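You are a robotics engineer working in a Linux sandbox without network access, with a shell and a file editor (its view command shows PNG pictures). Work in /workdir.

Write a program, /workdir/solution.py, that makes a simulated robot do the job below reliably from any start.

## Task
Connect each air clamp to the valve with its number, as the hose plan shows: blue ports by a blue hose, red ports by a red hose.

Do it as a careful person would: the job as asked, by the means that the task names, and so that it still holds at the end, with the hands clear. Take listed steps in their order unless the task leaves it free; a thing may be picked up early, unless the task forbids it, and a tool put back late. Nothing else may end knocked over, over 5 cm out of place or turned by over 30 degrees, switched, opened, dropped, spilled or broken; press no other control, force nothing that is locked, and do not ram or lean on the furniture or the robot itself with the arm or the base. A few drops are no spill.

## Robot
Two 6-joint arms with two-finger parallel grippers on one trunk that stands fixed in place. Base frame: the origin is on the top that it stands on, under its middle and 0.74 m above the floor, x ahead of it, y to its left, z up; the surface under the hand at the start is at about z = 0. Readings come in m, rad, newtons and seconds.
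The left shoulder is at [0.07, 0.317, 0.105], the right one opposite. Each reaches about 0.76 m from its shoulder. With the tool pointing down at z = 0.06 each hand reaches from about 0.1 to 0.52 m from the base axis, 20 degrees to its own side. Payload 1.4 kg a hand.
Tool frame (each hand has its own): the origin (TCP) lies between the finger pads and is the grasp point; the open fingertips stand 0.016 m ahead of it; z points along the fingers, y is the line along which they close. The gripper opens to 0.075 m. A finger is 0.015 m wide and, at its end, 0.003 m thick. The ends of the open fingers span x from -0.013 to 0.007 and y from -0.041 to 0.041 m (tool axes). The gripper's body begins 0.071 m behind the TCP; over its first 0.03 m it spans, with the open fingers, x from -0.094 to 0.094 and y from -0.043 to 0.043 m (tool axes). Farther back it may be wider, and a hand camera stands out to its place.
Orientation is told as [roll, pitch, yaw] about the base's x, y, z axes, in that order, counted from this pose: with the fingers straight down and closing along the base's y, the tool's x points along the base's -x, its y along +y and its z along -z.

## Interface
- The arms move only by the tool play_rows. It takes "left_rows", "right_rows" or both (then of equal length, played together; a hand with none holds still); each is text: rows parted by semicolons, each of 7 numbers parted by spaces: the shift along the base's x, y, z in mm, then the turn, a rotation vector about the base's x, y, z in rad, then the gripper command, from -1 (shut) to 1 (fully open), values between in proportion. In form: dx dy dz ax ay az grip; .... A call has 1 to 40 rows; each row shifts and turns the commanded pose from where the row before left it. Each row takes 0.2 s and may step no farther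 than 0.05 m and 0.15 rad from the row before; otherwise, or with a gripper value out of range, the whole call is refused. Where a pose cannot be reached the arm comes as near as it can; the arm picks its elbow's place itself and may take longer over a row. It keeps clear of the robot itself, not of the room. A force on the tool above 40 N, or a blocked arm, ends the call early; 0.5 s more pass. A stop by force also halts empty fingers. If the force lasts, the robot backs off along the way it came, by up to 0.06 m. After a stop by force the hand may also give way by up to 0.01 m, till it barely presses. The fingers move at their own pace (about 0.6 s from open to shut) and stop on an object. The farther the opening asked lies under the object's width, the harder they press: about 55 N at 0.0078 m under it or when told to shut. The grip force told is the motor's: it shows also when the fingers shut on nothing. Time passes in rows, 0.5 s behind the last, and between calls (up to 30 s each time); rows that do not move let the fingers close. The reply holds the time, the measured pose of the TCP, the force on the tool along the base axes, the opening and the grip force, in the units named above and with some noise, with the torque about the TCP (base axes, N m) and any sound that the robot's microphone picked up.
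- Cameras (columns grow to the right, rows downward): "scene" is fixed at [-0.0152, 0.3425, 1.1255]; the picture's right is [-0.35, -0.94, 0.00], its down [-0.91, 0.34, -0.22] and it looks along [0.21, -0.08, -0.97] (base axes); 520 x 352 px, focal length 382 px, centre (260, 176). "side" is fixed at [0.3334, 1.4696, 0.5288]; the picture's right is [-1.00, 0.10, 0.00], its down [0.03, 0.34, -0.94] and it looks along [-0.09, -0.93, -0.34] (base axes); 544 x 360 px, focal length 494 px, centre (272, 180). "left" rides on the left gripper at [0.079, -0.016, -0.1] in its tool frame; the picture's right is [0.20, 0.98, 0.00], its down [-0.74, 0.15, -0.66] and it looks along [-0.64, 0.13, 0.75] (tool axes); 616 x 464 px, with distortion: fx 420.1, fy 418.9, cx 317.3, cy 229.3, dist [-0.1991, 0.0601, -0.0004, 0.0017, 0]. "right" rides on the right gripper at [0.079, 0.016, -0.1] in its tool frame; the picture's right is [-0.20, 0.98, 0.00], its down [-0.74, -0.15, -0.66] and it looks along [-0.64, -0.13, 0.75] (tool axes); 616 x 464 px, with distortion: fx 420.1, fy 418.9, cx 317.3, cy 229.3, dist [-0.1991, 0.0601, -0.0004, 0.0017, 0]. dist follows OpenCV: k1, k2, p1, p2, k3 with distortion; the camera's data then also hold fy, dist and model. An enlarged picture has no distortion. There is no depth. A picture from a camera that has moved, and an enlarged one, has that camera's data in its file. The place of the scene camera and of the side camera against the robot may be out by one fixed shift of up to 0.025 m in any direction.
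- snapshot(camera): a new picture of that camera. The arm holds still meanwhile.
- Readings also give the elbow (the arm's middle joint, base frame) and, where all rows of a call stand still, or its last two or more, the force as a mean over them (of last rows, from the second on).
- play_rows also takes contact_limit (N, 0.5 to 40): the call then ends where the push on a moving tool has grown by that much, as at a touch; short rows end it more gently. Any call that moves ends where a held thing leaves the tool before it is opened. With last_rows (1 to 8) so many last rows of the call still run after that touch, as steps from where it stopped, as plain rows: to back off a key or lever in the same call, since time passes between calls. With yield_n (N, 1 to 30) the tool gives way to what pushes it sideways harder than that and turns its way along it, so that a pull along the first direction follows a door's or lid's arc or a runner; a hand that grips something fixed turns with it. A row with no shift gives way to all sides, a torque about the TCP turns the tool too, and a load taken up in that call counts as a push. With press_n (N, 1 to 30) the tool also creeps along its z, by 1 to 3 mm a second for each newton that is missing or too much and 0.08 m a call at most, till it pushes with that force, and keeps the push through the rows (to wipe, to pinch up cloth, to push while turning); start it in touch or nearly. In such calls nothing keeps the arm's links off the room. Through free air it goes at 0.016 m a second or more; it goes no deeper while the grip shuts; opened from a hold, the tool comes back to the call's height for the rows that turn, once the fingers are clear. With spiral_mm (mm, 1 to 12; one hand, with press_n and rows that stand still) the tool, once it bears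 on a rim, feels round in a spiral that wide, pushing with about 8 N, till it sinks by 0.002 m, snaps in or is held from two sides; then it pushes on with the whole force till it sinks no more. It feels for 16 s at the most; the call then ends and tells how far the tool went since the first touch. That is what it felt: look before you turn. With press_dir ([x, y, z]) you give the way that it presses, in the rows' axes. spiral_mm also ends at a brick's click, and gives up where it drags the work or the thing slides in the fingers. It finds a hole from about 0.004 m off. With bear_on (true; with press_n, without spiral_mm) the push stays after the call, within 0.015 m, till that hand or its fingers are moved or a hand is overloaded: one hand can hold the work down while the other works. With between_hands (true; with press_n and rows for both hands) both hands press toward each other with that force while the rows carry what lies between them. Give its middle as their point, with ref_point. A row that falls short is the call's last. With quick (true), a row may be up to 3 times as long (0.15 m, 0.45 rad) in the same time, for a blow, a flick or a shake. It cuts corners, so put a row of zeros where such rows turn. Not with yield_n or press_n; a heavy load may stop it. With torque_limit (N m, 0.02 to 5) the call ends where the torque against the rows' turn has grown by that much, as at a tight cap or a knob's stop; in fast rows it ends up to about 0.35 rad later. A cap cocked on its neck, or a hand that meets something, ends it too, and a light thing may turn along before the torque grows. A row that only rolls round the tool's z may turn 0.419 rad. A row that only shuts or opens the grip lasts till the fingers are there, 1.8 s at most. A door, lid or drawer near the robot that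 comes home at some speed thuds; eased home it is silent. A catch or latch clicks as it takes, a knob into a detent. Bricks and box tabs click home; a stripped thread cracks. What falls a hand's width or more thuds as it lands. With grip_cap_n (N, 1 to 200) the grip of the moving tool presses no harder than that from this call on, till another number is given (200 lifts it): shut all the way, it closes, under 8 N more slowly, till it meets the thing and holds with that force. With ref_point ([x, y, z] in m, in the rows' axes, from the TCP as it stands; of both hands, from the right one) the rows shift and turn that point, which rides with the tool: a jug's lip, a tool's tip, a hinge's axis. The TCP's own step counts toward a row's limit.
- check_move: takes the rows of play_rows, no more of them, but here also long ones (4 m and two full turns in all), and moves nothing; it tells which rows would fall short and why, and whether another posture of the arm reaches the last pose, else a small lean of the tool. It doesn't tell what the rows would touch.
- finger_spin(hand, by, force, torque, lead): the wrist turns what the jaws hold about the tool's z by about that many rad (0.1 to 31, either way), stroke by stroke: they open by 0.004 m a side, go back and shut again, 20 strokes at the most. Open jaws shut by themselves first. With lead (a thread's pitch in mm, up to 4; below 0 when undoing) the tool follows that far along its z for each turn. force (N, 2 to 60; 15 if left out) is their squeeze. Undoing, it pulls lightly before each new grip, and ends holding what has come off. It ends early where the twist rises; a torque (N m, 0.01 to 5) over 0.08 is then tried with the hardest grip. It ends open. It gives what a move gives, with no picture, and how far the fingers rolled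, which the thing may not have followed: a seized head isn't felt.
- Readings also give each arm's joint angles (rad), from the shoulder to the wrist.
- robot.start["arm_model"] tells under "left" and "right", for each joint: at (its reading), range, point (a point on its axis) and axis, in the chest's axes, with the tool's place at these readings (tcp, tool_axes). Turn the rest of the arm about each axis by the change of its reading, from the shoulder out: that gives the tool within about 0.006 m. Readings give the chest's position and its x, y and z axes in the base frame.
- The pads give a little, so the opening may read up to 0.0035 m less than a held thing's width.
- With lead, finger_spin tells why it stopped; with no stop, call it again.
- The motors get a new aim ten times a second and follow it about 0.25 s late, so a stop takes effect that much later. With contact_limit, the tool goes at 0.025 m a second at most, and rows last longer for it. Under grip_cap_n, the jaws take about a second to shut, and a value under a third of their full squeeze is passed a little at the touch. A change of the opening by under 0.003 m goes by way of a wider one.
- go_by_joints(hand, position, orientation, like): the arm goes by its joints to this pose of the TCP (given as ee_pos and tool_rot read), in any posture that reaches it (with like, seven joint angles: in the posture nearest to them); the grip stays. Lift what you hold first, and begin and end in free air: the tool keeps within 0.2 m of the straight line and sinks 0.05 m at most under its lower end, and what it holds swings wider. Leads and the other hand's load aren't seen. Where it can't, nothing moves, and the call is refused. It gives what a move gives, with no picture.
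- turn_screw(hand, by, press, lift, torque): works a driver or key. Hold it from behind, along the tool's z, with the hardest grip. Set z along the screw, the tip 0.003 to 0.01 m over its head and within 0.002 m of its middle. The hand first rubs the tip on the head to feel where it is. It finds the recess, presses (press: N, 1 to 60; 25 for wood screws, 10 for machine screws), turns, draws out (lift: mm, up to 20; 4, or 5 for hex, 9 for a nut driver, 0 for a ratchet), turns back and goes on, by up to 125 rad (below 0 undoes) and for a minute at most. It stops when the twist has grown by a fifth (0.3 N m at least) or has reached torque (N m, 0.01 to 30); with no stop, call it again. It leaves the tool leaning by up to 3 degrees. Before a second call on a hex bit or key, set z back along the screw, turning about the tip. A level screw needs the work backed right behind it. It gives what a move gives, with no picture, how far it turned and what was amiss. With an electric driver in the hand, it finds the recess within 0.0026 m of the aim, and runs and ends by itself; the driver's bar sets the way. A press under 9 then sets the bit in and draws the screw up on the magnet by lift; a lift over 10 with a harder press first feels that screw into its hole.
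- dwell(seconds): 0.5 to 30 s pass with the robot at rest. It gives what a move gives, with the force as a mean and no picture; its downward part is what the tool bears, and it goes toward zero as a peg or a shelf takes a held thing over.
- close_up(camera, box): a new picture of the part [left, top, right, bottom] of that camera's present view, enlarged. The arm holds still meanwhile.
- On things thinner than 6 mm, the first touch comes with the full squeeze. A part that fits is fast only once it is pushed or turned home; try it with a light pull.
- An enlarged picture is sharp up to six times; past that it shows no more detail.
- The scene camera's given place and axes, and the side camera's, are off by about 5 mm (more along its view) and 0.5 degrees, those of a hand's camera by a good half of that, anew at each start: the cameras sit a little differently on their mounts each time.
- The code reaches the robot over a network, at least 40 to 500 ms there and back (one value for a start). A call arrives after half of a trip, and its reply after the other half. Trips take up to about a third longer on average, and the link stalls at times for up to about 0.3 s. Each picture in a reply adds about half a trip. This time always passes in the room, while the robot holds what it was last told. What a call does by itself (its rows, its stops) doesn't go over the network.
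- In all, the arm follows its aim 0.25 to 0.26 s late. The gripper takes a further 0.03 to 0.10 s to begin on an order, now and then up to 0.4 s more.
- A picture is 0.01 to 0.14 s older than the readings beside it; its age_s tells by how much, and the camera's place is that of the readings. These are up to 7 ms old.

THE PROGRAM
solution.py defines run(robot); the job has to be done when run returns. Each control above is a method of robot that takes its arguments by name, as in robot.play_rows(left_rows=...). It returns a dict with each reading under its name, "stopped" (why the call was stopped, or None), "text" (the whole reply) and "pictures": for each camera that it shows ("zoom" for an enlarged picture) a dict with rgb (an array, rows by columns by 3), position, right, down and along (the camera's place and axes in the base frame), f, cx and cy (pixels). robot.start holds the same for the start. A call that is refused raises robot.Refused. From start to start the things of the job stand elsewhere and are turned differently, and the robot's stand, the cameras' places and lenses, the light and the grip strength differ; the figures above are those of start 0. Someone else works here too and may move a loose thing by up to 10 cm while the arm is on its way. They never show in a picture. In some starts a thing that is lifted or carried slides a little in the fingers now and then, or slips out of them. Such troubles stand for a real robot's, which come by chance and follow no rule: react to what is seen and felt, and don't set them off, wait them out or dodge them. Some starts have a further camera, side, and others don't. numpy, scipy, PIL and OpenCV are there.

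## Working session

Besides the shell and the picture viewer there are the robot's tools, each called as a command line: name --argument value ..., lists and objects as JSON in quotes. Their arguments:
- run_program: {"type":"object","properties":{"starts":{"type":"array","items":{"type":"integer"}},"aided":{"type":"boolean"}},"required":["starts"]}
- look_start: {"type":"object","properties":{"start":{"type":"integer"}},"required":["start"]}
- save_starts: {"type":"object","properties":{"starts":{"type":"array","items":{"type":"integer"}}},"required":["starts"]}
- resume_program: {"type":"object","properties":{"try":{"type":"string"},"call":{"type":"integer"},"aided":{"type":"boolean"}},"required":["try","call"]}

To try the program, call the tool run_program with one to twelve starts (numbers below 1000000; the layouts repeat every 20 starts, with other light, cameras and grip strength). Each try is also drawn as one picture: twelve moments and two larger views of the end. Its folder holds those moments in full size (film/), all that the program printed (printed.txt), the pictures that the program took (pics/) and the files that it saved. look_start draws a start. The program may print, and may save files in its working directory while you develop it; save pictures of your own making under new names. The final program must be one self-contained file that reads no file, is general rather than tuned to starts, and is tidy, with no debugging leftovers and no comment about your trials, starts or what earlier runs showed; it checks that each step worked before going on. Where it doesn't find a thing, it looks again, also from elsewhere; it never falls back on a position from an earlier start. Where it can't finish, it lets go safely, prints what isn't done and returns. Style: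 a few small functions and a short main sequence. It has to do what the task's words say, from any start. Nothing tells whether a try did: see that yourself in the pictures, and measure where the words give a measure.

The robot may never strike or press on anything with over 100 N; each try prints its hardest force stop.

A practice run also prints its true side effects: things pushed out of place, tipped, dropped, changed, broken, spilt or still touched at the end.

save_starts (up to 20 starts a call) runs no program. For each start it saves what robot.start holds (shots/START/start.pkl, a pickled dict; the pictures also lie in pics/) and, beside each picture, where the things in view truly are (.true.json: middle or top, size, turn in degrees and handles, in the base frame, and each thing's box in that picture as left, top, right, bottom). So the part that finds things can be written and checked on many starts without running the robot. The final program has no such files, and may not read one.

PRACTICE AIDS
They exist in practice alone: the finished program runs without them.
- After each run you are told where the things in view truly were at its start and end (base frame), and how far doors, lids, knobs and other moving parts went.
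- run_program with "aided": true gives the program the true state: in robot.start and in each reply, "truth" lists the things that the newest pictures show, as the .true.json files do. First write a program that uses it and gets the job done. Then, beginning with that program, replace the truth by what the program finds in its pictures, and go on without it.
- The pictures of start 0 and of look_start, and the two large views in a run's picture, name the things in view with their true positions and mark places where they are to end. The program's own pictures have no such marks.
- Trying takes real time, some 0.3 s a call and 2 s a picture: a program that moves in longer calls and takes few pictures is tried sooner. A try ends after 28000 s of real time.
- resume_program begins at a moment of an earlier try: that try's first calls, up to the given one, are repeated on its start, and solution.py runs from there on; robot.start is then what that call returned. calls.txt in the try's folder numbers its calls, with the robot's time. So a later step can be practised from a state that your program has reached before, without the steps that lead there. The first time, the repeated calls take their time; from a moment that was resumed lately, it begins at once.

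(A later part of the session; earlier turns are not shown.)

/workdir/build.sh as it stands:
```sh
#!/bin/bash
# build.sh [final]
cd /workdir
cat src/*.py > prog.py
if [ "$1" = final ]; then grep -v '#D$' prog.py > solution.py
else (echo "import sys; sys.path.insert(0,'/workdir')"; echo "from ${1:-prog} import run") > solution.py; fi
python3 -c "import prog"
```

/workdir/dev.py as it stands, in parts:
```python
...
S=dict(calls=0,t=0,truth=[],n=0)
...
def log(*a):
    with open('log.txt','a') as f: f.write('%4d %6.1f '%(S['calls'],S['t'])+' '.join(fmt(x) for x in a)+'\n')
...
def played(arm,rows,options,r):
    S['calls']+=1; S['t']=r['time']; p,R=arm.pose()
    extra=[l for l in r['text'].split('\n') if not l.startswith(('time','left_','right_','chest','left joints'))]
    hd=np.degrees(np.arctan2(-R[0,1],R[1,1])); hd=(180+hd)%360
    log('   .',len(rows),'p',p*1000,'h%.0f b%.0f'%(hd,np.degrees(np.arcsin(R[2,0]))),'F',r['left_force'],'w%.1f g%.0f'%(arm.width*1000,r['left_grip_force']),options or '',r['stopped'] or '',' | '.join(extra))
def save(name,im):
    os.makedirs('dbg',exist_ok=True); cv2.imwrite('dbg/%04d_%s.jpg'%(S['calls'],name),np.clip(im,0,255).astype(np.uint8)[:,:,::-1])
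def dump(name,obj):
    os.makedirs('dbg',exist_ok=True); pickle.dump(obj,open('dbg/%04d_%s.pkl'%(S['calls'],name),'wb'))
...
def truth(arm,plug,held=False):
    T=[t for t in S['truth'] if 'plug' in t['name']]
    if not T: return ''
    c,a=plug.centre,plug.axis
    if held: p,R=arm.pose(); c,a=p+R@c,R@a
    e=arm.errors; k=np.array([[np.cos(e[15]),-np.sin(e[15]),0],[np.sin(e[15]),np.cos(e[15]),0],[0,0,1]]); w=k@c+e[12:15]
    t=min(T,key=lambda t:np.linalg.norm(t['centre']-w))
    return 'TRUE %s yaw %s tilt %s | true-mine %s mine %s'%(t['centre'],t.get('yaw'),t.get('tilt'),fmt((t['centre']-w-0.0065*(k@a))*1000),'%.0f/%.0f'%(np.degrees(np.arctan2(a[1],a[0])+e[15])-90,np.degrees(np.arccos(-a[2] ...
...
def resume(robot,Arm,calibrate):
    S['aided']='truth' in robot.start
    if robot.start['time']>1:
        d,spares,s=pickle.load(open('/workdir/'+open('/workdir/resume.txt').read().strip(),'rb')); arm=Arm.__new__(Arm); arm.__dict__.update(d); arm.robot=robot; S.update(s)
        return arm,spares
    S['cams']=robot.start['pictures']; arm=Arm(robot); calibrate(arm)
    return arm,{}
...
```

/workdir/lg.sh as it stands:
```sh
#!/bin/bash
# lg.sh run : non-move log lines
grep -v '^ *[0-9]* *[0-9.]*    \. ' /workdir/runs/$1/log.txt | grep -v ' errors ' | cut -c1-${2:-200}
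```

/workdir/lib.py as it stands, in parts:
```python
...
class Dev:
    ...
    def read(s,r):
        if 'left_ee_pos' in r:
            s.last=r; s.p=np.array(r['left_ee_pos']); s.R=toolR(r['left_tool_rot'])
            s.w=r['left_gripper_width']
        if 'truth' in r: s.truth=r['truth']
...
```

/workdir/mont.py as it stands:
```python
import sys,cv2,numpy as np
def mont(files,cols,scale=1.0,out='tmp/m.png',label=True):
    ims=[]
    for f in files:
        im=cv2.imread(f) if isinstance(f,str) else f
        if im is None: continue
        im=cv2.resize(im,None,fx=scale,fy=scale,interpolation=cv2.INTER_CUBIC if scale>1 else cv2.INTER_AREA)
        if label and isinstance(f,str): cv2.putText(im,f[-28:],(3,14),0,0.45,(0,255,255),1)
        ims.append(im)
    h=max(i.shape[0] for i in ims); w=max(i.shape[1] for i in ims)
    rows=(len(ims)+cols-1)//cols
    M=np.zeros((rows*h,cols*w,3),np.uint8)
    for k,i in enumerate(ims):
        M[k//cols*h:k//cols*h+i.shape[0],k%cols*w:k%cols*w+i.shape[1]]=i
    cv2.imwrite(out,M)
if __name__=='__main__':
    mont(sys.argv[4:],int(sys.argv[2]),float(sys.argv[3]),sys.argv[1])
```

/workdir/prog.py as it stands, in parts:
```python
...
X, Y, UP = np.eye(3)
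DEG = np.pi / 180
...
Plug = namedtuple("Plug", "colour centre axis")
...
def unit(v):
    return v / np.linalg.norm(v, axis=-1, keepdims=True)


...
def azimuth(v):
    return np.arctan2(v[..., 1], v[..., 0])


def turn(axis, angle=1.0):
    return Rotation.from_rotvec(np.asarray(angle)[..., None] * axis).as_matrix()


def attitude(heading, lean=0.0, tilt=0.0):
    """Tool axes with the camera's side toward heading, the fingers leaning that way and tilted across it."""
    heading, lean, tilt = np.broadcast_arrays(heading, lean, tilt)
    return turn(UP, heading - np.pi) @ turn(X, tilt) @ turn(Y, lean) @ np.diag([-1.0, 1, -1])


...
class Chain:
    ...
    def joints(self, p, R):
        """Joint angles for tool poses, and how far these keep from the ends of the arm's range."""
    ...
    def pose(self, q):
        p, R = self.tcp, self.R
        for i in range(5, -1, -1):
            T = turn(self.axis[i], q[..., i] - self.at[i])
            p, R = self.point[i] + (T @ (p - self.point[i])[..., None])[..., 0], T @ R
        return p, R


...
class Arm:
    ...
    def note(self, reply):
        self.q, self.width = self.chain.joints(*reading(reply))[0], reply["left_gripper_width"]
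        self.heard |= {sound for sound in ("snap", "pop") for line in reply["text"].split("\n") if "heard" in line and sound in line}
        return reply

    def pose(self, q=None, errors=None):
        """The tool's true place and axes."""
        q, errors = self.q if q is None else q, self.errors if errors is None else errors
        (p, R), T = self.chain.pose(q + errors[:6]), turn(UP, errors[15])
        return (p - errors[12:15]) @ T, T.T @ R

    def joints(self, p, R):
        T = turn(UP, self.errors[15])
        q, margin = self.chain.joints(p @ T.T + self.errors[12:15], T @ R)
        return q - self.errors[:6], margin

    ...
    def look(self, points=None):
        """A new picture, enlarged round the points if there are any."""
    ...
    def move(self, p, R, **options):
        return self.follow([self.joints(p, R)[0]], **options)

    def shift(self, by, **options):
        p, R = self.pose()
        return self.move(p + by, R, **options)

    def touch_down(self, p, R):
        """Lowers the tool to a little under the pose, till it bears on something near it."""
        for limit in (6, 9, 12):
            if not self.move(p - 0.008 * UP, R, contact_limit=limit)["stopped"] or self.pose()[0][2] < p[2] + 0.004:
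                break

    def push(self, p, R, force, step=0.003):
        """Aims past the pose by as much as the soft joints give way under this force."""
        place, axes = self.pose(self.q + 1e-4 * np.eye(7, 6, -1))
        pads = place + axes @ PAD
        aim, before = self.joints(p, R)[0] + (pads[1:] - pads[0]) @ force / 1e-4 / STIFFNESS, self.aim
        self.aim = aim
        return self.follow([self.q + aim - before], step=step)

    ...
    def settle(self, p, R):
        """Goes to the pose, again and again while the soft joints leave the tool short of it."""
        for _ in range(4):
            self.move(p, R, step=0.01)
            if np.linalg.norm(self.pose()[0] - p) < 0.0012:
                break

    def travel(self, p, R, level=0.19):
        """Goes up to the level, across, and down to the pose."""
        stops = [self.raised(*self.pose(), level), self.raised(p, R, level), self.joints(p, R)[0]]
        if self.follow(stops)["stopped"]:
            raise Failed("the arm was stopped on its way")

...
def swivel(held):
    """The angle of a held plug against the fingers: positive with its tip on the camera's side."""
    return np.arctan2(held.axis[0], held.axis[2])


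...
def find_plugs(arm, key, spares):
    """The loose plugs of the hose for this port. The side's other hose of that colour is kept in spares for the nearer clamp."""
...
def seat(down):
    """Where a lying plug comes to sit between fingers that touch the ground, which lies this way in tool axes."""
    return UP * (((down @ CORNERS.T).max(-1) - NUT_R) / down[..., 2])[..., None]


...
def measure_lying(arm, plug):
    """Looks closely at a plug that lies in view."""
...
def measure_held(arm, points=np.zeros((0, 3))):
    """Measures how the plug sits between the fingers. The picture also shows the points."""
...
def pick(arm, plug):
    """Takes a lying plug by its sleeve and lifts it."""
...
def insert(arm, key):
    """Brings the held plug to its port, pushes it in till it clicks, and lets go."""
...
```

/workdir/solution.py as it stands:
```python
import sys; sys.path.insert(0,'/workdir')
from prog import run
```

```bash
cd /workdir && for s in 8 2; do ./lg.sh 029_start$s 100 | sed -n '1,/valve., 1, .blue/p' | grep -v 'survey\|lying\|touch'; done; grep -n 'pop' runs/029_start*/log.txt | cut -c1-260 | head; grep -h 'stopped' runs/029_start2/log.txt | grep -v contact_limit | cut -c1-250
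```

```text
  12   26.9 gain [0.93 1.   1.03] [33.8 29.8 26.5]
  12   26.9 ===== ('clamp', 1, 'red')
  24   49.6 held [-0.3  0.1 11. ] phi 61 was 60 support 0.88 TRUE [0.302, 0.518, 0.044] yaw -173.0 t
  29   57.6 held [-0.4  0.1 11.4] phi 63 was 60 support 0.87 TRUE [0.368, 0.411, 0.081] yaw 91.0 til
  29   57.6 ring ('clamp', 1, 'red') h-120 b-55 [-0.97  0.43  0.25] 0.89
  32   62.4 caught [ 0.8  -0.97 -2.81] depth 2.92 tilt 4.99
  34   63.6 press 10 depth 6.60 set() [ 10.3 158.5  61.1] tilt 6
  35   64.8 MISSED
  37   66.0 held [-0.4  0.1 11.3] phi 62 was 60 support 0.85 TRUE [0.367, 0.409, 0.083] yaw 90.0 til
  40   68.3 held [-0.6  0.1 11.6] phi 62 was 60 support 0.91 TRUE [0.368, 0.409, 0.082] yaw 90.0 til
  40   68.3 ring ('clamp', 1, 'red') h-120 b-55 [-1.27  1.5   0.23] 0.90
  46   75.2 caught [ 0.21 -0.55 -3.19] depth 3.30 tilt 4.99
  48   76.4 press 10 depth 7.96 set() [ 10.3 158.5  59.1] tilt 6
  50   78.2 press 17 depth 14.57 set() [ 10.3 158.5  56.1] tilt 5
  52   79.8 press 23 depth 23.86 {'snap'} [ 10.3 157.5  52.1] tilt 5
  57   83.5 ===== ('valve', 1, 'red')
  70  108.5 held [-1.1 -0.3 11.4] phi 55 was 55 support 0.54 TRUE [0.399, 0.457, 0.05] yaw 48.0 tilt
  76  118.4 held [-0.8 -0.4 12.5] phi 63 was 55 support 0.61 TRUE [0.503, 0.347, 0.084] yaw 167.0 ti
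  76  118.4 ring ('valve', 1, 'red') h-135 b-50 [-0.95  1.74 -0.59] 0.88
  81  125.2 caught [-0.15  0.04 -1.94] depth 2.77 tilt 13.38
  90  134.4 press 10 depth 10.76 set() [142.8  92.6  57.1] tilt 2
  92  136.2 press 17 depth 19.07 {'snap'} [142.8  91.6  52.1] tilt 1
  99  144.4 ===== ('clamp', 1, 'blue')
 111  161.8 held [-1.2 -0.3 11. ] phi 67 was 65 support 0.76 TRUE [0.402, 0.495, 0.044] yaw -172.0 t
 116  169.3 held [-1.5  0.2 11.5] phi 67 was 65 support 0.78 TRUE [0.369, 0.38, 0.081] yaw 86.0 tilt
 116  169.3 ring ('clamp', 1, 'blue') h-125 b-52 [-0.89  0.51 -0.05] 0.86
 120  174.8 caught [ 0.63  0.88 -4.05] depth 4.76 tilt 12.40
 129  184.0 press 10 depth 8.84 set() [ 10.  124.5  58.1] tilt 4
 131  185.7 press 17 depth 16.62 {'snap'} [ 10.  124.5  52.1] tilt 4
 136  189.3 ===== ('valve', 1, 'blue')
  18   39.8 gain [0.97 1.   1.01] [38.5 35.2 31.9]
  18   39.8 ===== ('clamp', 1, 'red')
  29   61.0 held [-2.3  0.3 11.3] phi 59 was 60 support 0.83 TRUE [0.301, 0.509, 0.044] yaw -153.0 t
  33   68.8 held [-2.5  0.3 11.8] phi 60 was 60 support 0.90 TRUE [0.367, 0.411, 0.08] yaw 90.0 tilt
  33   68.8 ring ('clamp', 1, 'red') h-120 b-53 [-0.5   2.78  0.87] 0.91
  38   75.0 caught [-0.98  0.2  -4.33] depth 4.59 tilt 7.48
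  45   82.2 press 10 depth 9.97 set() [ 20.4 169.5  57.3] tilt 2
  47   84.0 press 17 depth 17.34 {'snap'} [ 20.4 169.5  52.3] tilt 2
  52   88.2 ===== ('valve', 1, 'red')
  62  103.1 held [ 2.6  0.1 12.2] phi 58 was 60 support 0.69 TRUE [0.435, 0.467, 0.046] yaw -131.0 t
  68  114.1 held [ 2.5  0.9 12.6] phi 58 was 60 support 0.87 TRUE [0.501, 0.346, 0.081] yaw 126.0 ti
  68  114.1 ring ('valve', 1, 'red') h-135 b-55 [0.01 1.72 0.84] 0.92
  72  119.9 caught [-1.53 -0.27 -8.24] depth 8.36 tilt 4.99
  74  121.3 press 10 depth 12.36 set() [154.5 104.6  56.3] tilt 1
  76  123.2 press 17 depth 21.14 {'snap'} [154.5 104.6  52.3] tilt 1
  83  131.6 ===== ('clamp', 1, 'blue')
  96  150.8 held [ 0.8 -0.1 11.3] phi 74 was 70 support 0.75 TRUE [0.391, 0.517, 0.044] yaw -177.0 t
 101  158.6 held [ 0.6 -0.1 11.6] phi 75 was 70 support 0.77 TRUE [0.37, 0.381, 0.081] yaw 87.0 tilt
 101  158.6 ring ('clamp', 1, 'blue') h-125 b-55 [-0.21  0.62  0.59] 0.90
 106  165.0 caught [-1.51 -1.61 -2.63] depth 3.65 tilt 14.83
 115  174.5 press 10 depth 3.99 set() [ 18.5 132.5  64.3] tilt 13
 116  175.7 MISSED
 118  177.0 held [ 0.6  0.  11.7] phi 72 was 70 support 0.50 TRUE [0.362, 0.373, 0.086] yaw 86.0 til
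 122  180.5 held [ 0.5 -0.  11.9] phi 72 was 70 support 0.76 TRUE [0.37, 0.381, 0.08] yaw 86.0 tilt 
 122  180.5 ring ('clamp', 1, 'blue') h-125 b-55 [ 0.14  2.16 -0.07] 0.86
 126  186.1 caught [ 2.02  0.23 -1.52] depth 2.54 tilt 14.83
 135  195.9 press 10 depth 9.36 set() [ 22.5 138.5  58.3] tilt 9
 137  197.5 press 17 depth 15.37 set() [ 22.5 138.5  57.3] tilt 9
 139  199.2 press 23 depth 21.25 set() [ 23.5 138.5  55.3] tilt 13
 141  200.3 press 28 depth 12.76 set() [ 23.5 138.5  55.3] tilt 14
 141  200.3 MISSED
 143  201.7 held [-0.8  0.5 11.9] phi 64 was 70 support 0.73 TRUE [0.366, 0.379, 0.067] yaw 88.0 til
 146  204.8 held [-1.4  0.2 12.9] phi 64 was 64 support 0.83 TRUE [0.367, 0.379, 0.082] yaw 103.0 ti
 146  204.8 ring ('clamp', 1, 'blue') h-110 b-55 [-0.54  0.82 -0.54] 0.47
 149  209.4 caught [ 0.41 -0.05 -3.43] depth 3.79 tilt 8.80
 157  217.2 press 10 depth 7.36 set() [ 20.5 135.5  59.3] tilt 1
 158  218.3 MISSED
 160  219.5 held [-1.2  0.4 12.9] phi 59 was 64 support 0.84 TRUE [0.366, 0.375, 0.081] yaw 104.0 ti
 163  224.3 held [-1.1  0.1 13. ] phi 59 was 59 support 0.91 TRUE [0.368, 0.376, 0.08] yaw 74.0 tilt
 163  224.3 ring ('clamp', 1, 'blue') h-140 b-52 [-0.05  2.01  1.18] 0.87
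 166  229.3 caught [-1.38 -2.52 -5.15] depth 5.32 tilt 6.06
 168  230.6 press 10 depth 10.22 set() [ 21.5 136.5  57.3] tilt 4
 170  232.4 press 17 depth 18.45 set() [ 21.5 136.5  55.3] tilt 4
 172  234.1 press 23 depth 13.59 set() [ 22.5 136.5  54.3] tilt 7
 172  234.1 MISSED
 174  235.5 held [-1.5  0.2 12.6] phi 59 was 59 support 0.89 TRUE [0.364, 0.378, 0.067] yaw 75.0 til
 178  239.2 held [-1.5  0.1 12.7] phi 60 was 59 support 0.93 TRUE [0.366, 0.377, 0.08] yaw 75.0 tilt
 178  239.2 ring ('clamp', 1, 'blue') h-140 b-52 [-0.06  0.93  1.29] 0.87
 181  244.2 caught [ 1.57 -1.7  -2.56] depth 2.73 tilt 6.06
 183  245.4 press 10 depth 5.48 set() [ 22.5 136.5  62.3] tilt 5
 184  246.7 MISSED
 186  247.9 held [-1.4  0.1 12.4] phi 60 was 59 support 0.86 TRUE [0.364, 0.376, 0.083] yaw 75.0 til
 189  250.5 held [-1.4  0.1 12.6] phi 60 was 59 support 0.94 TRUE [0.366, 0.376, 0.081] yaw 75.0 til
 189  250.5 ring ('clamp', 1, 'blue') h-140 b-52 [-0.5   1.67  1.32] 0.87
 194  257.1 caught [ 0.24  0.01 -4.71] depth 4.88 tilt 6.06
 196  258.4 press 10 depth 9.12 set() [ 21.5 137.5  58.3] tilt 6
 198  260.2 press 17 depth 17.82 set() [ 21.5 136.5  55.3] tilt 5
 200  261.8 press 23 depth 14.54 set() [ 22.5 136.5  54.3] tilt 7
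 200  261.8 MISSED
 202  263.3 held [-1.5  0.3 12.3] phi 59 was 59 support 0.83 TRUE [0.365, 0.378, 0.067] yaw 77.0 til
 206  266.9 held [-1.6  0.2 12.4] phi 59 was 59 support 0.93 TRUE [0.365, 0.377, 0.08] yaw 76.0 tilt
 206  266.9 ring ('clamp', 1, 'blue') h-140 b-55 [1.03 2.58 0.99] 0.82
 210  272.6 caught [ 2.17 -0.66 -2.45] depth 2.51 tilt 3.57
 212  273.8 press 10 depth 5.69 set() [ 27.5 138.5  64.3] tilt 2
 213  275.1 MISSED
 215  276.3 held [-1.6  0.3 12.4] phi 59 was 59 support 0.86 TRUE [0.37, 0.38, 0.082] yaw 76.0 tilt 
 218  278.8 held [-1.7 -0.  12.6] phi 59 was 59 support 0.95 TRUE [0.367, 0.376, 0.081] yaw 76.0 til
 218  278.8 ring ('clamp', 1, 'blue') h-140 b-52 [0.15 2.86 0.94] 0.85
 222  284.8 caught [ 0.7  -1.47 -2.73] depth 2.90 tilt 6.06
 224  286.0 press 10 depth 7.82 set() [ 21.5 136.5  59.3] tilt 5
 226  287.8 press 17 depth 15.87 set() [ 21.5 136.5  56.3] tilt 4
 228  289.7 press 23 depth 14.37 set() [ 22.5 136.5  54.3] tilt 8
 228  289.7 MISSED
 230  291.3 held [-1.9 -0.  11.8] phi 59 was 59 support 0.85 TRUE [0.364, 0.378, 0.067] yaw 82.0 til
 235  296.0 held [-1.9 -0.1 11.9] phi 60 was 59 support 0.95 TRUE [0.368, 0.376, 0.082] yaw 81.0 til
 235  296.0 ring ('clamp', 1, 'blue') h-140 b-52 [-0.18  1.27  1.17] 0.89
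 239  301.8 caught [-0.25 -0.58 -7.02] depth 7.19 tilt 6.06
 241  303.1 press 10 depth 11.50 set() [ 22.5 136.5  56.3] tilt 5
 243  304.9 press 17 depth 20.37 set() [ 22.5 136.5  54.3] tilt 5
 245  306.4 press 23 depth 14.29 set() [ 22.5 136.5  54.3] tilt 6
 245  306.4 MISSED
 247  307.9 held [-2.6 -0.2 10.6] phi 62 was 59 support 0.57 TRUE [0.361, 0.378, 0.068] yaw 100.0 ti
 252  314.6 held [-2.2  0.2 10.1] phi 62 was 59 support 0.72 TRUE [0.366, 0.377, 0.082] yaw 124.0 ti
 252  314.6 ring ('clamp', 1, 'blue') h-115 b-53 [-0.27  0.46 -0.12] 0.67
 256  319.9 caught [ 0.81  1.88 -1.95] depth 2.12 tilt 6.06
 258  320.9 press 10 depth 3.21 set() [ 21.5 133.5  64.3] tilt 8
 259  321.9 MISSED
 261  323.2 held [-2.09 -0.01  9.86] phi 62 was 59 support 0.70 TRUE [0.365, 0.376, 0.085] yaw 125.0
 261  323.2 FAILED ('clamp', 1, 'blue') the plug did not click in
 269  335.4 laid [-40.  220.    7.5] -104.98
 271  337.1 ===== ('clamp', 1, 'blue')
 286  357.8 held [-1.  -0.1 11. ] phi 75 was 60 support 0.60 TRUE [0.381, 0.469, 0.042] yaw -139.0 t
 292  366.5 laid [ 40.  220.    7.5] -58.22
 302  377.8 held [-1.6  0.3 11.8] phi 61 was 60 support 0.83 TRUE [0.403, 0.466, 0.042] yaw -150.0 t
 306  385.0 held [-1.8  0.4 12.2] phi 61 was 60 support 0.86 TRUE [0.367, 0.38, 0.083] yaw 165.0 til
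 306  385.0 ring ('clamp', 1, 'blue') h-105 b-53 [-0.82  1.59 -0.58] 0.56
 309  389.8 caught [ 0.16 -1.05 -4.93] depth 5.19 tilt 7.48
 317  397.7 press 10 depth 9.62 set() [ 20.5 135.5  57.3] tilt 1
 319  399.1 press 17 depth 13.50 set() [ 20.5 135.5  55.3] tilt 1
 321  400.5 press 23 depth 19.39 {'snap'} [ 20.5 135.5  53.3] tilt 1
 326  404.6 ===== ('valve', 1, 'blue')
 140  200.3    . 4 p [  7.3 125.7  68.4] h235 b-58 F [-10.2, -10.1, 17.0] w14.2 g53  stopped in row 2 (left hand): the force on the tool passed its limit at 43 N (the readings are from after the stop); the commanded pose is now the measured one stops
 171  234.1    . 5 p [  4.1 123.9  68.6] h220 b-54 F [-9.4, -6.0, 13.6] w14.1 g53  stopped in row 5 (left hand): the force on the tool passed its limit at 45 N (the readings are from after the stop); the commanded pose is now the measured one stops s
 199  261.8    . 5 p [  3.8 124.7  67.3] h220 b-53 F [-10.1, -6.7, 15.2] w14.0 g53  stopped in row 5 (left hand): the force on the tool passed its limit at 44 N (the readings are from after the stop); the commanded pose is now the measured one stops 
 227  289.7    . 5 p [  4.8 124.7  66.9] h220 b-53 F [-10.7, -6.5, 15.6] w13.9 g52  stopped in row 5 (left hand): the force on the tool passed its limit at 46 N (the readings are from after the stop); the commanded pose is now the measured one stops 
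 244  306.4    . 5 p [  5.3 125.   66.6] h220 b-54 F [-10.3, -6.1, 15.4] w12.0 g52  stopped in row 4 (left hand): the force on the tool passed its limit at 41 N (the readings are from after the stop); the commanded pose is now the measured one stops 
```

```bash
cd /workdir && awk '$1>=163 && $1<=173' runs/029_start2/log.txt | cut -c1-150; sed -n 165,176p runs/029_start2/calls.txt | cut -c1-150; ls runs/029_start2/ck
cat > st6.py <<'E'
from prog import *
def run(robot):
    arm,sp=dev.resume(robot,Arm,calibrate)
    arm.opening=0
    r=arm.note(robot.dwell(seconds=0.5)); print(r['left_force'],r['left_moment'],arm.pose()[0]*1000)
    dev.save('hand',arm.look().rgb)
    for name in ('side','scene'):
        c=dev.S['cams'][name]; X_=arm.pose()[0]+arm.errors[12:15]+np.array([-0.04,-0.035,0]); d=X_-c['position']; z=d@c['along']
        u=np.array([d@c['right']/z*c['f']+c['cx'],d@c['down']/z*c['f']+c['cy']]); h=c['f']*0.08/z
        r=robot.close_up(camera=name,box=[int(b) for b in (u[0]-1.5*h,u[1]-h,u[0]+1.5*h,u[1]+h)]); dev.save(name,r['pictures']['zoom']['rgb'])
E
echo runs/029_start2/ck/0083.pkl > resume.txt; ./build.sh st6
```

```text
 163  224.3 held [-1.1  0.1 13. ] phi 59 was 59 support 0.91 TRUE [0.368, 0.376, 0.08] yaw 74.0 tilt 4 | true-mine [10.6  6.2 -3.5] mine -230/6
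 163  224.3 ring ('clamp', 1, 'blue') h-140 b-52 [-0.05  2.01  1.18] 0.87
 164  226.0    . 1 p [  5.4 125.2  88.8] h220 b-53 F [0.0, -1.0, 1.2] w14.1 g53   stops so far: 1, the hardest at 43 N
 165  227.2    . 3 p [  5.2 123.   81.3] h220 b-53 F [-1.3, 0.3, 2.3] w14.1 g53   stops so far: 1, the hardest at 43 N
 166  229.3    . 7 p [  3.4 122.   76.9] h220 b-52 F [-0.1, 1.1, 2.8] w14.1 g53   stops so far: 1, the hardest at 43 N
 166  229.3 caught [-1.38 -2.52 -5.15] depth 5.32 tilt 6.06
 167  230.6    . 3 p [  2.6 120.6  71.9] h220 b-52 F [-0.8, -0.1, 10.0] w14.1 g53   stops so far: 1, the hardest at 43 N
 168  230.6 press 10 depth 10.22 set() [ 21.5 136.5  57.3] tilt 4
 169  232.4    . 5 p [ -0.3 120.7  63.7] h220 b-51 F [-7.0, -3.0, 22.9] w14.1 g54   stops so far: 1, the hardest at 43 N
 170  232.4 press 17 depth 18.45 set() [ 21.5 136.5  55.3] tilt 4
 171  234.1    . 5 p [  4.1 123.9  68.6] h220 b-54 F [-9.4, -6.0, 13.6] w14.1 g53  stopped in row 5 (left hand): the force on the tool passed its limi
 172  234.1 press 23 depth 13.59 set() [ 22.5 136.5  54.3] tilt 7
 172  234.1 MISSED
 173  235.5    . 3 p [  1.6 122.3  81. ] h220 b-52 F [0.5, 0.7, -0.8] w14.1 g53   stops so far: 2, the hardest at 45 N
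165 227.2 s play_rows
166 229.3 s play_rows
167 230.6 s play_rows
168 230.7 s snapshot
169 232.4 s play_rows
170 232.5 s snapshot
171 234.1 s play_rows
172 234.2 s snapshot
173 235.5 s play_rows
174 235.7 s close_up
175 237.5 s play_rows
176 238.3 s play_rows
0018.pkl
0052.pkl
0083.pkl
0271.pkl
0326.pkl
0392.pkl
0441.pkl
0477.pkl
0512.pkl
```

resume_program --try "029_start2" --call 170 --aided true

```text
start 2: the program ran to its end; ended at 233 s after 4 calls; force stops 1, the hardest at 42 N; side effects: air plug bluea is still touched; picture: runs/030_start2/film.png
truly, at the start (base frame, m): blue clamp hose middle [0.127, 0.608, 0.003]; blue hose plug middle [0.154, 0.497, 0.007], turned -156.0 degrees; blue hose plug middle [0.191, 0.513, 0.007], turned -156.0 degrees; red clamp hose middle [0.264, 0.616, 0.003]; red hose plug middle [0.3, 0.507, 0.007], turned -151.0 degrees; red hose plug middle [0.336, 0.527, 0.007], turned -151.0 degrees; blue clamp hose middle [0.41, 0.63, 0.003]; blue hose plug middle [0.389, 0.517, 0.007], turned 179.0 degrees; blue hose plug middle [0.429, 0.517, 0.007], turned 179.0 degrees; red clamp hose middle [0.497, 0.646, 0.003]; red hose plug middle [0.499, 0.531, 0.007], turned -169.0 degrees; red hose plug middle [0.538, 0.539, 0.007], turned -169.0 degrees; blue clamp hose middle [0.084, -0.015, 0.003]; blue hose plug middle [0.129, 0.09, 0.007], turned -34.0 degrees; blue hose plug middle [0.163, 0.068, 0.007], turned -34.0 degrees; red clamp hose middle [0.245, -0.1, 0.003]
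truly, at the end (base frame, m): blue clamp hose middle [0.127, 0.608, 0.003]; blue hose plug middle [0.154, 0.497, 0.007], turned -156.0 degrees; blue hose plug middle [0.191, 0.513, 0.007], turned -156.0 degrees; red clamp hose middle [0.313, 0.469, 0.042]; red hose plug middle [0.365, 0.41, 0.056], turned 92.0 degrees; red hose plug middle [0.428, 0.497, 0.007], turned -94.0 degrees; blue clamp hose middle [0.355, 0.458, 0.038]; blue hose plug middle [0.366, 0.377, 0.055], turned 53.0 degrees; blue hose plug middle [0.478, 0.451, 0.007], turned -112.0 degrees; red clamp hose middle [0.497, 0.646, 0.003]; red hose plug middle [0.499, 0.531, 0.007], turned -169.0 degrees; red hose plug middle [0.538, 0.539, 0.007], turned -169.0 degrees; blue clamp hose middle [0.084, -0.015, 0.003]; blue hose plug middle [0.129, 0.09, 0.007], turned -34.0 degrees; blue hose plug middle [0.163, 0.068, 0.007], turned -34.0 degrees; red clamp hose middle [0.245, -0.1, 0.003]
[-2.9, -1.1, 16.9] [0.1, -0.14, -0.01] [ -0.56 120.33  61.69]
```

```bash
cd /workdir && python3 mont.py tmp/m.png 2 1.0 runs/030_start2/dbg/*.jpg
```

```text
(no output)
```

View /workdir/tmp/m.png

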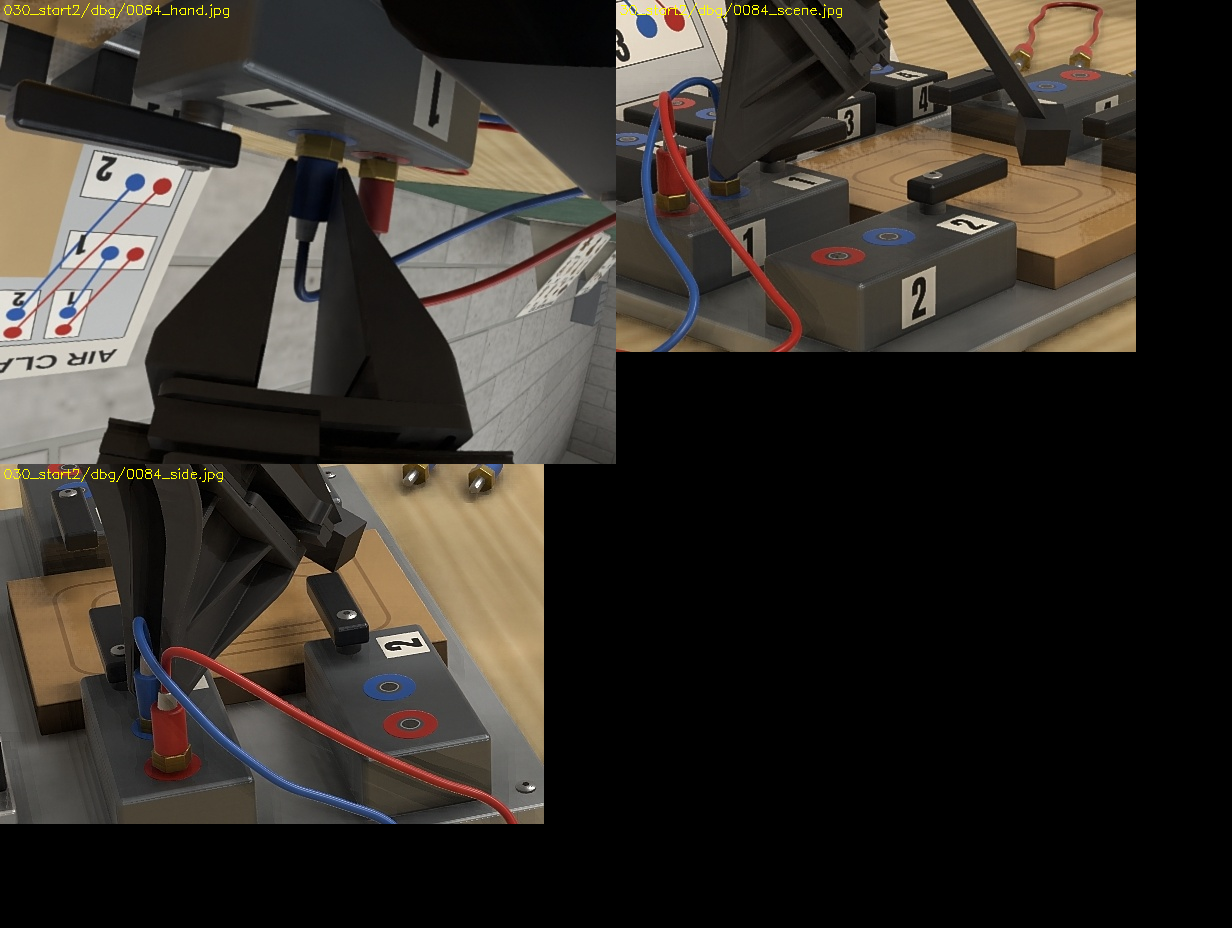

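```bash
cd /workdir && for f in runs/029_start*/log.txt runs/028_start*/log.txt; do echo $f; grep -B1 ' press ' $f | grep -v '^--' | paste - - | sed -E 's/ +/ /g; s/^ ?[0-9]+ [0-9.]+ \. [0-9]+ p \[[^]]*\]//; s/w[0-9.]+ g[0-9]+.*press/press/' | awk '{ if ($0 ~ /press 10/) printf "\n"; printf "%s |", $0}' | sed -E 's/depth [0-9.]+//g; s/set\(\)//g; s/\(array\([^)]*\),/t/g; s/\[ *[-0-9.]+ +[-0-9.]+ +([0-9.]+)\] tilt/z\1 t/g; s/ +/ /g' | grep 'press 17' | cut -d'|' -f2- | cut -c1-200; done
```

```text
runs/029_start0/log.txt
 h240 b-55 F [-0.8, -0.4, 17.1] press 17 {'snap'} z55.8 t 4 |
 h225 b-52 F [-2.4, -1.3, 18.7] press 17 {'snap'} z55.8 t 3 |
 h235 b-54 F [-1.5, -1.8, 18.4] press 17 {'snap'} z55.8 t 0 |
runs/029_start11/log.txt
 h240 b-52 F [0.1, -0.4, 14.6] press 17 {'snap'} z55.8 t 4 |
 h225 b-55 F [-3.2, -0.9, 18.1] press 17 {'snap'} z55.8 t 4 |
 h235 b-54 F [-0.3, -4.0, 15.5] press 17 {'snap'} z55.8 t 1 |
runs/029_start15/log.txt
 h239 b-54 F [-2.8, -3.9, 17.8] press 17 {'snap'} z55.1 t 3 |
 h225 b-52 F [-5.1, -2.4, 20.3] press 17 {'snap'} z55.1 t 1 |
 h249 b-54 F [-2.2, -4.1, 20.9] press 17 {'snap'} z55.1 t 2 |
runs/029_start2/log.txt
 h240 b-52 F [0.2, 0.6, 14.5] press 17 {'snap'} z52.3 t 2 |
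 h224 b-54 F [-5.3, -3.5, 21.1] press 17 {'snap'} z52.3 t 1 |
 h235 b-55 F [-4.5, -3.9, 20.5] press 17 z57.3 t 9 | h234 b-55 F [-10.5, -7.2, 34.9] press 23 z55.3 t 13 | h235 b-58 F [-10.2, -10.1, 17.0] press 28 z55.3 t 14 |
 h220 b-51 F [-7.0, -3.0, 22.9] press 17 z55.3 t 4 | h220 b-54 F [-9.4, -6.0, 13.6] press 23 z54.3 t 7 |
 h220 b-51 F [-3.6, -3.4, 20.0] press 17 z55.3 t 5 | h220 b-53 F [-10.1, -6.7, 15.2] press 23 z54.3 t 7 |
 h220 b-51 F [-0.2, -1.2, 14.9] press 17 z56.3 t 4 | h220 b-53 F [-10.7, -6.5, 15.6] press 23 z54.3 t 8 |
 h220 b-51 F [-11.7, -5.8, 26.0] press 17 z54.3 t 5 | h220 b-54 F [-10.3, -6.1, 15.4] press 23 z54.3 t 6 |
 h255 b-52 F [-3.4, -1.0, 17.7] press 17 z55.3 t 1 | h255 b-52 F [-2.8, -2.3, 24.3] press 23 {'snap'} z53.3 t 1 |
runs/029_start5/log.txt
 h240 b-54 F [-1.8, -1.2, 18.0] press 17 {'snap'} z54.1 t 1 |
 h225 b-54 F [-3.9, -2.5, 20.7] press 17 {'snap'} z54.1 t 5 |
 h250 b-54 F [1.5, -0.2, 12.3] press 17 {'snap'} z54.1 t 2 |
runs/029_start8/log.txt
 h240 b-55 F [-0.8, -0.4, 16.2] press 17 z56.1 t 5 | h240 b-55 F [-5.5, -8.6, 29.9] press 23 {'snap'} z52.1 t 5 |
 h225 b-49 F [-2.7, -1.4, 16.3] press 17 {'snap'} z52.1 t 1 |
 h235 b-52 F [0.7, 0.0, 12.3] press 17 {'snap'} z52.1 t 4 |
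runs/028_start0/log.txt
 h240 b-55 F [0.3, -1.1, 16.7] press 17 {'snap'} t 4) |
 h225 b-55 F [-5.9, -2.1, 20.0] press 17 {'snap'} t 1) |
 h235 b-54 F [0.1, -0.4, 16.8] press 17 {'snap'} t 0) |
 h220 b-46 F [-4.6, -2.4, 19.3] press 17 {'snap'} t 6) |
runs/028_start15/log.txt
 h240 b-52 F [1.9, 3.1, 11.1] press 17 t 3) | h240 b-51 F [-2.1, -2.0, 21.6] press 23 {'snap'} t 4) |
 h225 b-54 F [-3.7, -1.5, 21.1] press 17 {'snap'} t 2) |
 h250 b-55 F [-2.1, -1.7, 17.3] press 17 {'snap'} t 5) |
runs/028_start2/log.txt
 h240 b-52 F [0.3, 0.4, 12.1] press 17 {'snap'} t 1) |
 h225 b-55 F [-5.0, -2.7, 20.2] press 17 {'snap'} t 4) |
 h220 b-54 F [-6.8, -4.7, 21.0] press 17 {'snap'} t 3) |
```

```bash
cd /workdir && python3 - <<'E'
s=open('dev.py').read()
s=s.replace("'F',r['left_force'],","'F',r['left_force'],'M',r['left_moment'],")
s=s.replace("extra=[l for l in r['text'].split('\\n') if not l.startswith(('time',","extra=[l[:60] for l in r['text'].split('\\n') if not l.startswith(('time','stops so','stopped',")
s=s.replace("options or '',r['stopped'] or ''","options or '',(r['stopped'] or '')[:90]")
open('dev.py','w').write(s)
E
cat > st6.py <<'E'
from prog import *
import pickle
def tyaw(arm,c):
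    return dev.truth(arm,Plug('red',c,X))[:48]
def skew_test(arm,plug,skew,lean):
    arm.opening=0.04
    R=attitude(azimuth(plug.axis)+skew*DEG,lean*DEG); p=plug.centre-R@seat(-R[2])
    if arm.joints(p,R)[1]<0.02: dev.log('infeasible',skew,lean); return plug
    arm.opening=min(0.075,0.0132/np.cos(skew*DEG)+0.015*abs(np.tan(skew*DEG))+0.008)
    arm.travel(p+0.035*UP,R,level=0.08)
    plug=measure_lying(arm,plug)
    R=attitude(azimuth(plug.axis)+skew*DEG,lean*DEG); p=plug.centre-R@seat(-R[2])
    arm.settle(p+0.015*UP,R); arm.touch_down(p,R); arm.grip(0); w=arm.width
    arm.held=Plug(plug.colour,seat(-R[2]),turn(Y,np.pi/2-lean*DEG)@UP)
    try:
        arm.shift(0.02*UP,step=0.02); measure_held(arm)
        dev.log('SKEW',skew,lean,'w %.1f'%(w*1000),arm.held.centre*1000,'phi %.0f'%np.degrees(swivel(arm.held)))
        R=attitude(azimuth(plug.axis),lean*DEG); p=plug.centre-R@arm.held.centre
        arm.move(p+0.02*UP,R); arm.touch_down(p,R)
    except Failed as e: dev.log('SKEW',skew,lean,'w %.1f'%(w*1000),e)
    arm.grip(0.03); arm.shift(0.035*UP)
    return plug
def stiff(arm,R):
    rec=[]; base=arm.q.copy(); p,R=arm.pose(); arm.aim=arm.q; t=R[:,0]*[1,1,0]; t=unit(t); s=np.cross(UP,t)
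    for F in (0*UP,-8*UP,-16*UP,-8*UP,0*UP,4*UP,0*UP,-6*UP+8*t,-6*UP-8*t,-6*UP+8*s,-6*UP-8*s,0*UP):
        arm.push(p,R,F,step=0.006); r=arm.note(arm.robot.dwell(seconds=0.5))
        rec.append((F,arm.aim.copy(),arm.q.copy(),r['left_force'],r['left_moment']))
    pickle.dump((rec,arm.errors,arm.chain),open('stiff.pkl','wb'))
def run(robot):
    arm,sp=dev.resume(robot,Arm,calibrate)
    key=('clamp',1,'red')
    plugs=find_plugs(arm,key,sp)
    plug=min(plugs,key=lambda p:p.centre[0])
    for skew,lean in ((-20,10),(-35,0),(-50,0),(-60,0),(-45,25),(-60,25)):
        try: plug=skew_test(arm,plug,skew,lean)
        except Failed as e: dev.log('F',e)
    plugs=find_plugs(arm,key,{})
    pick(arm,max(plugs,key=lambda p:p.centre[0]))
    g=arm.grip
    def grip(o,**k):
        if o==0.026: stiff(arm,None)
        return g(o,**k)
    arm.grip=grip
    insert(arm,key)
E
./build.sh st6
```

```text
(no output)
```

run_program --starts '[0,2,15]' --aided true

```text
start 0: the program ran to its end; ended at 216 s after 148 calls; force stops 0; side effects: none; picture: runs/031_start0/film.png
truly, at the start (base frame, m): blue clamp hose middle [0.164, 0.512, 0.003]; blue hose plug middle [0.128, 0.403, 0.007], turned 172.0 degrees; blue hose plug middle [0.168, 0.398, 0.007], turned 172.0 degrees; red clamp hose middle [0.336, 0.607, 0.003]; red hose plug middle [0.293, 0.501, 0.007], turned 165.0 degrees; red hose plug middle [0.333, 0.493, 0.007], turned 169.0 degrees; blue clamp hose middle [0.402, 0.596, 0.003]; blue hose plug middle [0.386, 0.484, 0.007], turned 178.0 degrees; blue hose plug middle [0.424, 0.482, 0.007], turned -177.0 degrees; red clamp hose middle [0.52, 0.646, 0.003]; red hose plug middle [0.472, 0.542, 0.007], turned 165.0 degrees; red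 hose plug middle [0.511, 0.532, 0.007], turned 165.0 degrees; blue clamp hose middle [0.209, -0.124, 0.003]; blue hose plug middle [0.162, -0.021, 0.007], turned 16.0 degrees; blue hose plug middle [0.2, -0.008, 0.007], turned 15.0 degrees; red clamp hose middle [0.294, -0.137, 0.003]
truly, at the end (base frame, m): blue clamp hose middle [0.164, 0.512, 0.003]; blue hose plug middle [0.128, 0.403, 0.007], turned 172.0 degrees; blue hose plug middle [0.168, 0.398, 0.007], turned 172.0 degrees; red clamp hose middle [0.409, 0.484, 0.028]; red hose plug middle [0.289, 0.483, 0.007], turned -81.0 degrees; red hose plug middle [0.341, 0.401, 0.051], turned -15.0 degrees; blue clamp hose middle [0.402, 0.596, 0.003]; blue hose plug middle [0.386, 0.484, 0.007], turned 178.0 degrees; blue hose plug middle [0.424, 0.482, 0.007], turned -177.0 degrees; red clamp hose middle [0.52, 0.646, 0.003]; red hose plug middle [0.472, 0.542, 0.007], turned 165.0 degrees; red hose plug middle [0.511, 0.532, 0.007], turned 165.0 degrees; blue clamp hose middle [0.209, -0.124, 0.003]; blue hose plug middle [0.162, -0.021, 0.007], turned 16.0 degrees; blue hose plug middle [0.2, -0.008, 0.007], turned 15.0 degrees; red clamp hose middle [0.294, -0.137, 0.003]

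start 2: the program ran to its end; ended at 210 s after 141 calls; force stops 0; side effects: none; picture: runs/031_start2/film.png
truly, at the start (base frame, m): blue clamp hose middle [0.127, 0.608, 0.003]; blue hose plug middle [0.154, 0.497, 0.007], turned -156.0 degrees; blue hose plug middle [0.191, 0.513, 0.007], turned -156.0 degrees; red clamp hose middle [0.264, 0.616, 0.003]; red hose plug middle [0.3, 0.507, 0.007], turned -151.0 degrees; red hose plug middle [0.336, 0.527, 0.007], turned -151.0 degrees; blue clamp hose middle [0.41, 0.63, 0.003]; blue hose plug middle [0.389, 0.517, 0.007], turned 179.0 degrees; blue hose plug middle [0.429, 0.517, 0.007], turned 179.0 degrees; red clamp hose middle [0.497, 0.646, 0.003]; red hose plug middle [0.499, 0.531, 0.007], turned -169.0 degrees; red hose plug middle [0.538, 0.539, 0.007], turned -169.0 degrees; blue clamp hose middle [0.084, -0.015, 0.003]; blue hose plug middle [0.129, 0.09, 0.007], turned -34.0 degrees; blue hose plug middle [0.163, 0.068, 0.007], turned -34.0 degrees; red clamp hose middle [0.245, -0.1, 0.003]
truly, at the end (base frame, m): blue clamp hose middle [0.127, 0.608, 0.003]; blue hose plug middle [0.154, 0.497, 0.007], turned -156.0 degrees; blue hose plug middle [0.191, 0.513, 0.007], turned -156.0 degrees; red clamp hose middle [0.407, 0.489, 0.033]; red hose plug middle [0.291, 0.471, 0.007], turned -79.0 degrees; red hose plug middle [0.345, 0.4, 0.051], turned -9.0 degrees; blue clamp hose middle [0.41, 0.63, 0.003]; blue hose plug middle [0.389, 0.517, 0.007], turned 179.0 degrees; blue hose plug middle [0.429, 0.517, 0.007], turned 179.0 degrees; red clamp hose middle [0.497, 0.646, 0.003]; red hose plug middle [0.499, 0.531, 0.007], turned -169.0 degrees; red hose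 plug middle [0.538, 0.539, 0.007], turned -169.0 degrees; blue clamp hose middle [0.084, -0.015, 0.003]; blue hose plug middle [0.129, 0.09, 0.007], turned -34.0 degrees; blue hose plug middle [0.163, 0.068, 0.007], turned -34.0 degrees; red clamp hose middle [0.245, -0.1, 0.003]

start 15: the program ran to its end; ended at 209 s after 136 calls; force stops 0; side effects: none; picture: runs/031_start15/film.png
truly, at the start (base frame, m): blue clamp hose middle [0.247, 0.643, 0.003]; blue hose plug middle [0.196, 0.541, 0.007], turned 164.0 degrees; blue hose plug middle [0.235, 0.529, 0.007], turned 164.0 degrees; red clamp hose middle [0.324, 0.629, 0.003]; red hose plug middle [0.307, 0.516, 0.007], turned -179.0 degrees; red hose plug middle [0.347, 0.517, 0.007], turned -179.0 degrees; blue clamp hose middle [0.39, 0.609, 0.003]; blue hose plug middle [0.388, 0.494, 0.007], turned -171.0 degrees; blue hose plug middle [0.427, 0.501, 0.007], turned -171.0 degrees; red clamp hose middle [0.469, 0.634, 0.003]; red hose plug middle [0.497, 0.523, 0.007], turned -156.0 degrees; red hose plug middle [0.533, 0.539, 0.007], turned -156.0 degrees; blue clamp hose middle [0.191, -0.051, 0.003]; blue hose plug middle [0.123, 0.041, 0.007], turned 26.0 degrees; blue hose plug middle [0.159, 0.059, 0.007], turned 26.0 degrees; red clamp hose middle [0.402, -0.139, 0.004]
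truly, at the end (base frame, m): blue clamp hose middle [0.247, 0.643, 0.003]; blue hose plug middle [0.196, 0.541, 0.007], turned 164.0 degrees; blue hose plug middle [0.235, 0.529, 0.007], turned 164.0 degrees; red clamp hose middle [0.422, 0.484, 0.029]; red hose plug middle [0.303, 0.492, 0.008], turned -83.0 degrees; red hose plug middle [0.344, 0.415, 0.051], turned -22.0 degrees; blue clamp hose middle [0.391, 0.609, 0.003]; blue hose plug middle [0.388, 0.494, 0.007], turned -171.0 degrees; blue hose plug middle [0.427, 0.501, 0.007], turned -171.0 degrees; red clamp hose middle [0.469, 0.634, 0.003]; red hose plug middle [0.497, 0.523, 0.007], turned -156.0 degrees; red hose plug middle [0.533, 0.539, 0.007], turned -156.0 degrees; blue clamp hose middle [0.191, -0.051, 0.003]; blue hose plug middle [0.123, 0.041, 0.007], turned 26.0 degrees; blue hose plug middle [0.159, 0.059, 0.007], turned 26.0 degrees; red clamp hose middle [0.402, -0.139, 0.004]
```

```bash
cd /workdir && for s in 0 2 15; do ./lg.sh 031_start$s 120 | grep 'SKEW\|infeas\| F \|press'; done; tail -20 runs/031_start0/log.txt | cut -c1-190
```

```text
  22   43.9 SKEW -20 10 w 14.1 [ 2.9  0.2 11.2] phi 80
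  36   60.8 SKEW -35 0 w 13.7 [3.55 0.28 9.64] phi 90
  47   75.9 SKEW -50 0 w 27.6 [0.  0.  8.2] phi 90
  58   92.5 SKEW -60 0 w 13.7 [ 5.5  1.4 11.7] phi 70
  72  111.4 SKEW -45 25 w 13.5 [ 4.7  0.1 15.7] phi 65
  88  133.0 SKEW -60 25 w 13.9 [ 7.6  0.3 16.6] phi 65
 119  177.3 press 10 depth 8.37 set() [  3.8 158.9  63.7] tilt 3
 121  179.0 press 17 depth 15.96 {'snap'} [  3.8 158.9  57.7] tilt 3
  29   58.7 SKEW -20 10 w 14.2 [ 0.6  0.  10.2] phi 80
  42   74.5 SKEW -35 0 w 13.8 [1.87 0.02 8.66] phi 90
  53   89.2 SKEW -50 0 w 14.0 [ 5.6  0.2 11.3] phi 90
  65  105.3 SKEW -60 0 w 14.3 [ 8.1  0.3 13.9] phi 90
  77  121.9 SKEW -45 25 w 14.0 [ 3.2  0.3 13.8] phi 71
  88  137.8 SKEW -60 25 w 2.0 the plug slipped out of the fingers
 112  171.7 press 10 depth 10.23 set() [ 21.2 169.2  57.8] tilt 4
 114  173.6 press 17 depth 18.22 {'snap'} [ 21.2 169.2  52.8] tilt 3
  23   47.6 SKEW -20 10 w 14.0 [ 0.9  0.  10.2] phi 80
  35   64.0 SKEW -35 0 w 13.6 [ 6.3  0.5 12.2] phi 90
  47   81.6 SKEW -50 0 w 13.7 [ 6.1  0.5 12.6] phi 83
  58   98.6 SKEW -60 0 w 26.3 [-3.92 -0.38  5.7 ] phi 90
  62  106.3 infeasible -45 25
  62  106.3 infeasible -60 25
  93  151.5 press 10 depth 3.40 set() [  5.5 161.9  68.4] tilt 3
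 107  167.0 press 10 depth 8.80 set() [  8.4 165.9  62.4] tilt 5
 109  169.0 press 17 depth 16.39 {'snap'} [  8.4 164.9  56.4] tilt 4
 117  176.0    . 1 p [  3.1 152.1  75.5] h240 b-55 F [2.1, 1.3, 3.4] M [0.07, -0.04, -0.04] w13.9 g55 {'grip_cap_n': 200}  
 118  177.3    . 3 p [  2.1 151.9  72.7] h240 b-54 F [2.0, 1.6, 5.1] M [0.08, -0.07, 0.0] w13.9 g55   
 119  177.3 press 10 depth 8.37 set() [  3.8 158.9  63.7] tilt 3
 120  179.0    . 4 p [  0.6 151.7  65.1] h240 b-54 F [3.2, 2.0, 11.9] M [0.14, -0.09, -0.04] w13.9 g55   heard: snap
 121  179.0 press 17 depth 15.96 {'snap'} [  3.8 158.9  57.7] tilt 3
 122  180.5    . 3 p [  2.6 152.5  71.4] h241 b-55 F [6.9, 5.2, -10.7] M [0.18, -0.12, -0.05] w13.9 g55   
 123  181.3    . 1 p [  2.6 152.6  71.1] h241 b-55 F [3.2, 2.8, -8.1] M [0.1, -0.11, 0.01] w13.9 g55   
 124  184.0    . 4 p [  1.8 151.9  69.5] h241 b-54 F [3.2, 3.5, 1.9] M [0.13, -0.12, 0.0] w13.9 g55   
 125  186.7    . 4 p [  0.2 151.1  65.2] h241 b-54 F [3.4, 3.4, 9.1] M [0.19, -0.14, -0.06] w13.9 g55   
 126  189.3    . 4 p [  1.3 151.4  67.8] h241 b-54 F [7.3, 6.8, -6.8] M [0.17, -0.17, -0.03] w13.9 g55   
 127  192.1    . 4 p [  1.5 151.1  72.7] h241 b-54 F [7.9, 5.5, -10.8] M [0.16, -0.09, -0.03] w13.9 g55   
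 128  194.3    . 2 p [  1.7 151.3  74.9] h241 b-54 F [0.7, 1.7, -4.9] M [-0.03, -0.03, -0.04] w13.9 g55   
 129  196.6    . 2 p [  1.2 150.7  75.6] h241 b-55 F [1.1, 1.7, -1.2] M [0.03, -0.03, -0.02] w13.9 g55   
 130  199.6    . 6 p [ -0.7 149.1  72.1] h241 b-54 F [4.7, 5.8, 4.7] M [0.21, -0.15, 0.0] w13.9 g55   
 131  202.8    . 6 p [ -0.2 153.2  78.3] h242 b-55 F [1.1, 0.5, -2.1] M [0.0, -0.06, -0.05] w13.9 g55   heard: pop
 132  205.6    . 5 p [  2.1 147.4  78.6] h241 b-55 F [-2.6, 6.2, 1.8] M [0.23, 0.05, 0.05] w13.9 g55   
 133  209.4    . 10 p [-13.5 155.5  79.1] h243 b-54 F [5.0, -1.9, 6.8] M [-0.01, -0.2, -0.08] w13.9 g56   
 134  212.6    . 7 p [ -8.5 149.4  83.8] h241 b-54 F [1.2, -0.6, 0.3] M [-0.02, 0.03, 0.0] w13.9 g54   
 135  214.8    . 1 p [ -8.3 149.2  83.4] h241 b-54 F [2.3, -0.4, 0.7] M [-0.02, 0.0, -0.01] w25.9 g0   
 136  216.3    . 4 p [-31.9 105.3 117.9] h240 b-53 F [0.1, 1.2, -1.2] M [-0.04, 0.01, 0.01] w25.9 g0   
```

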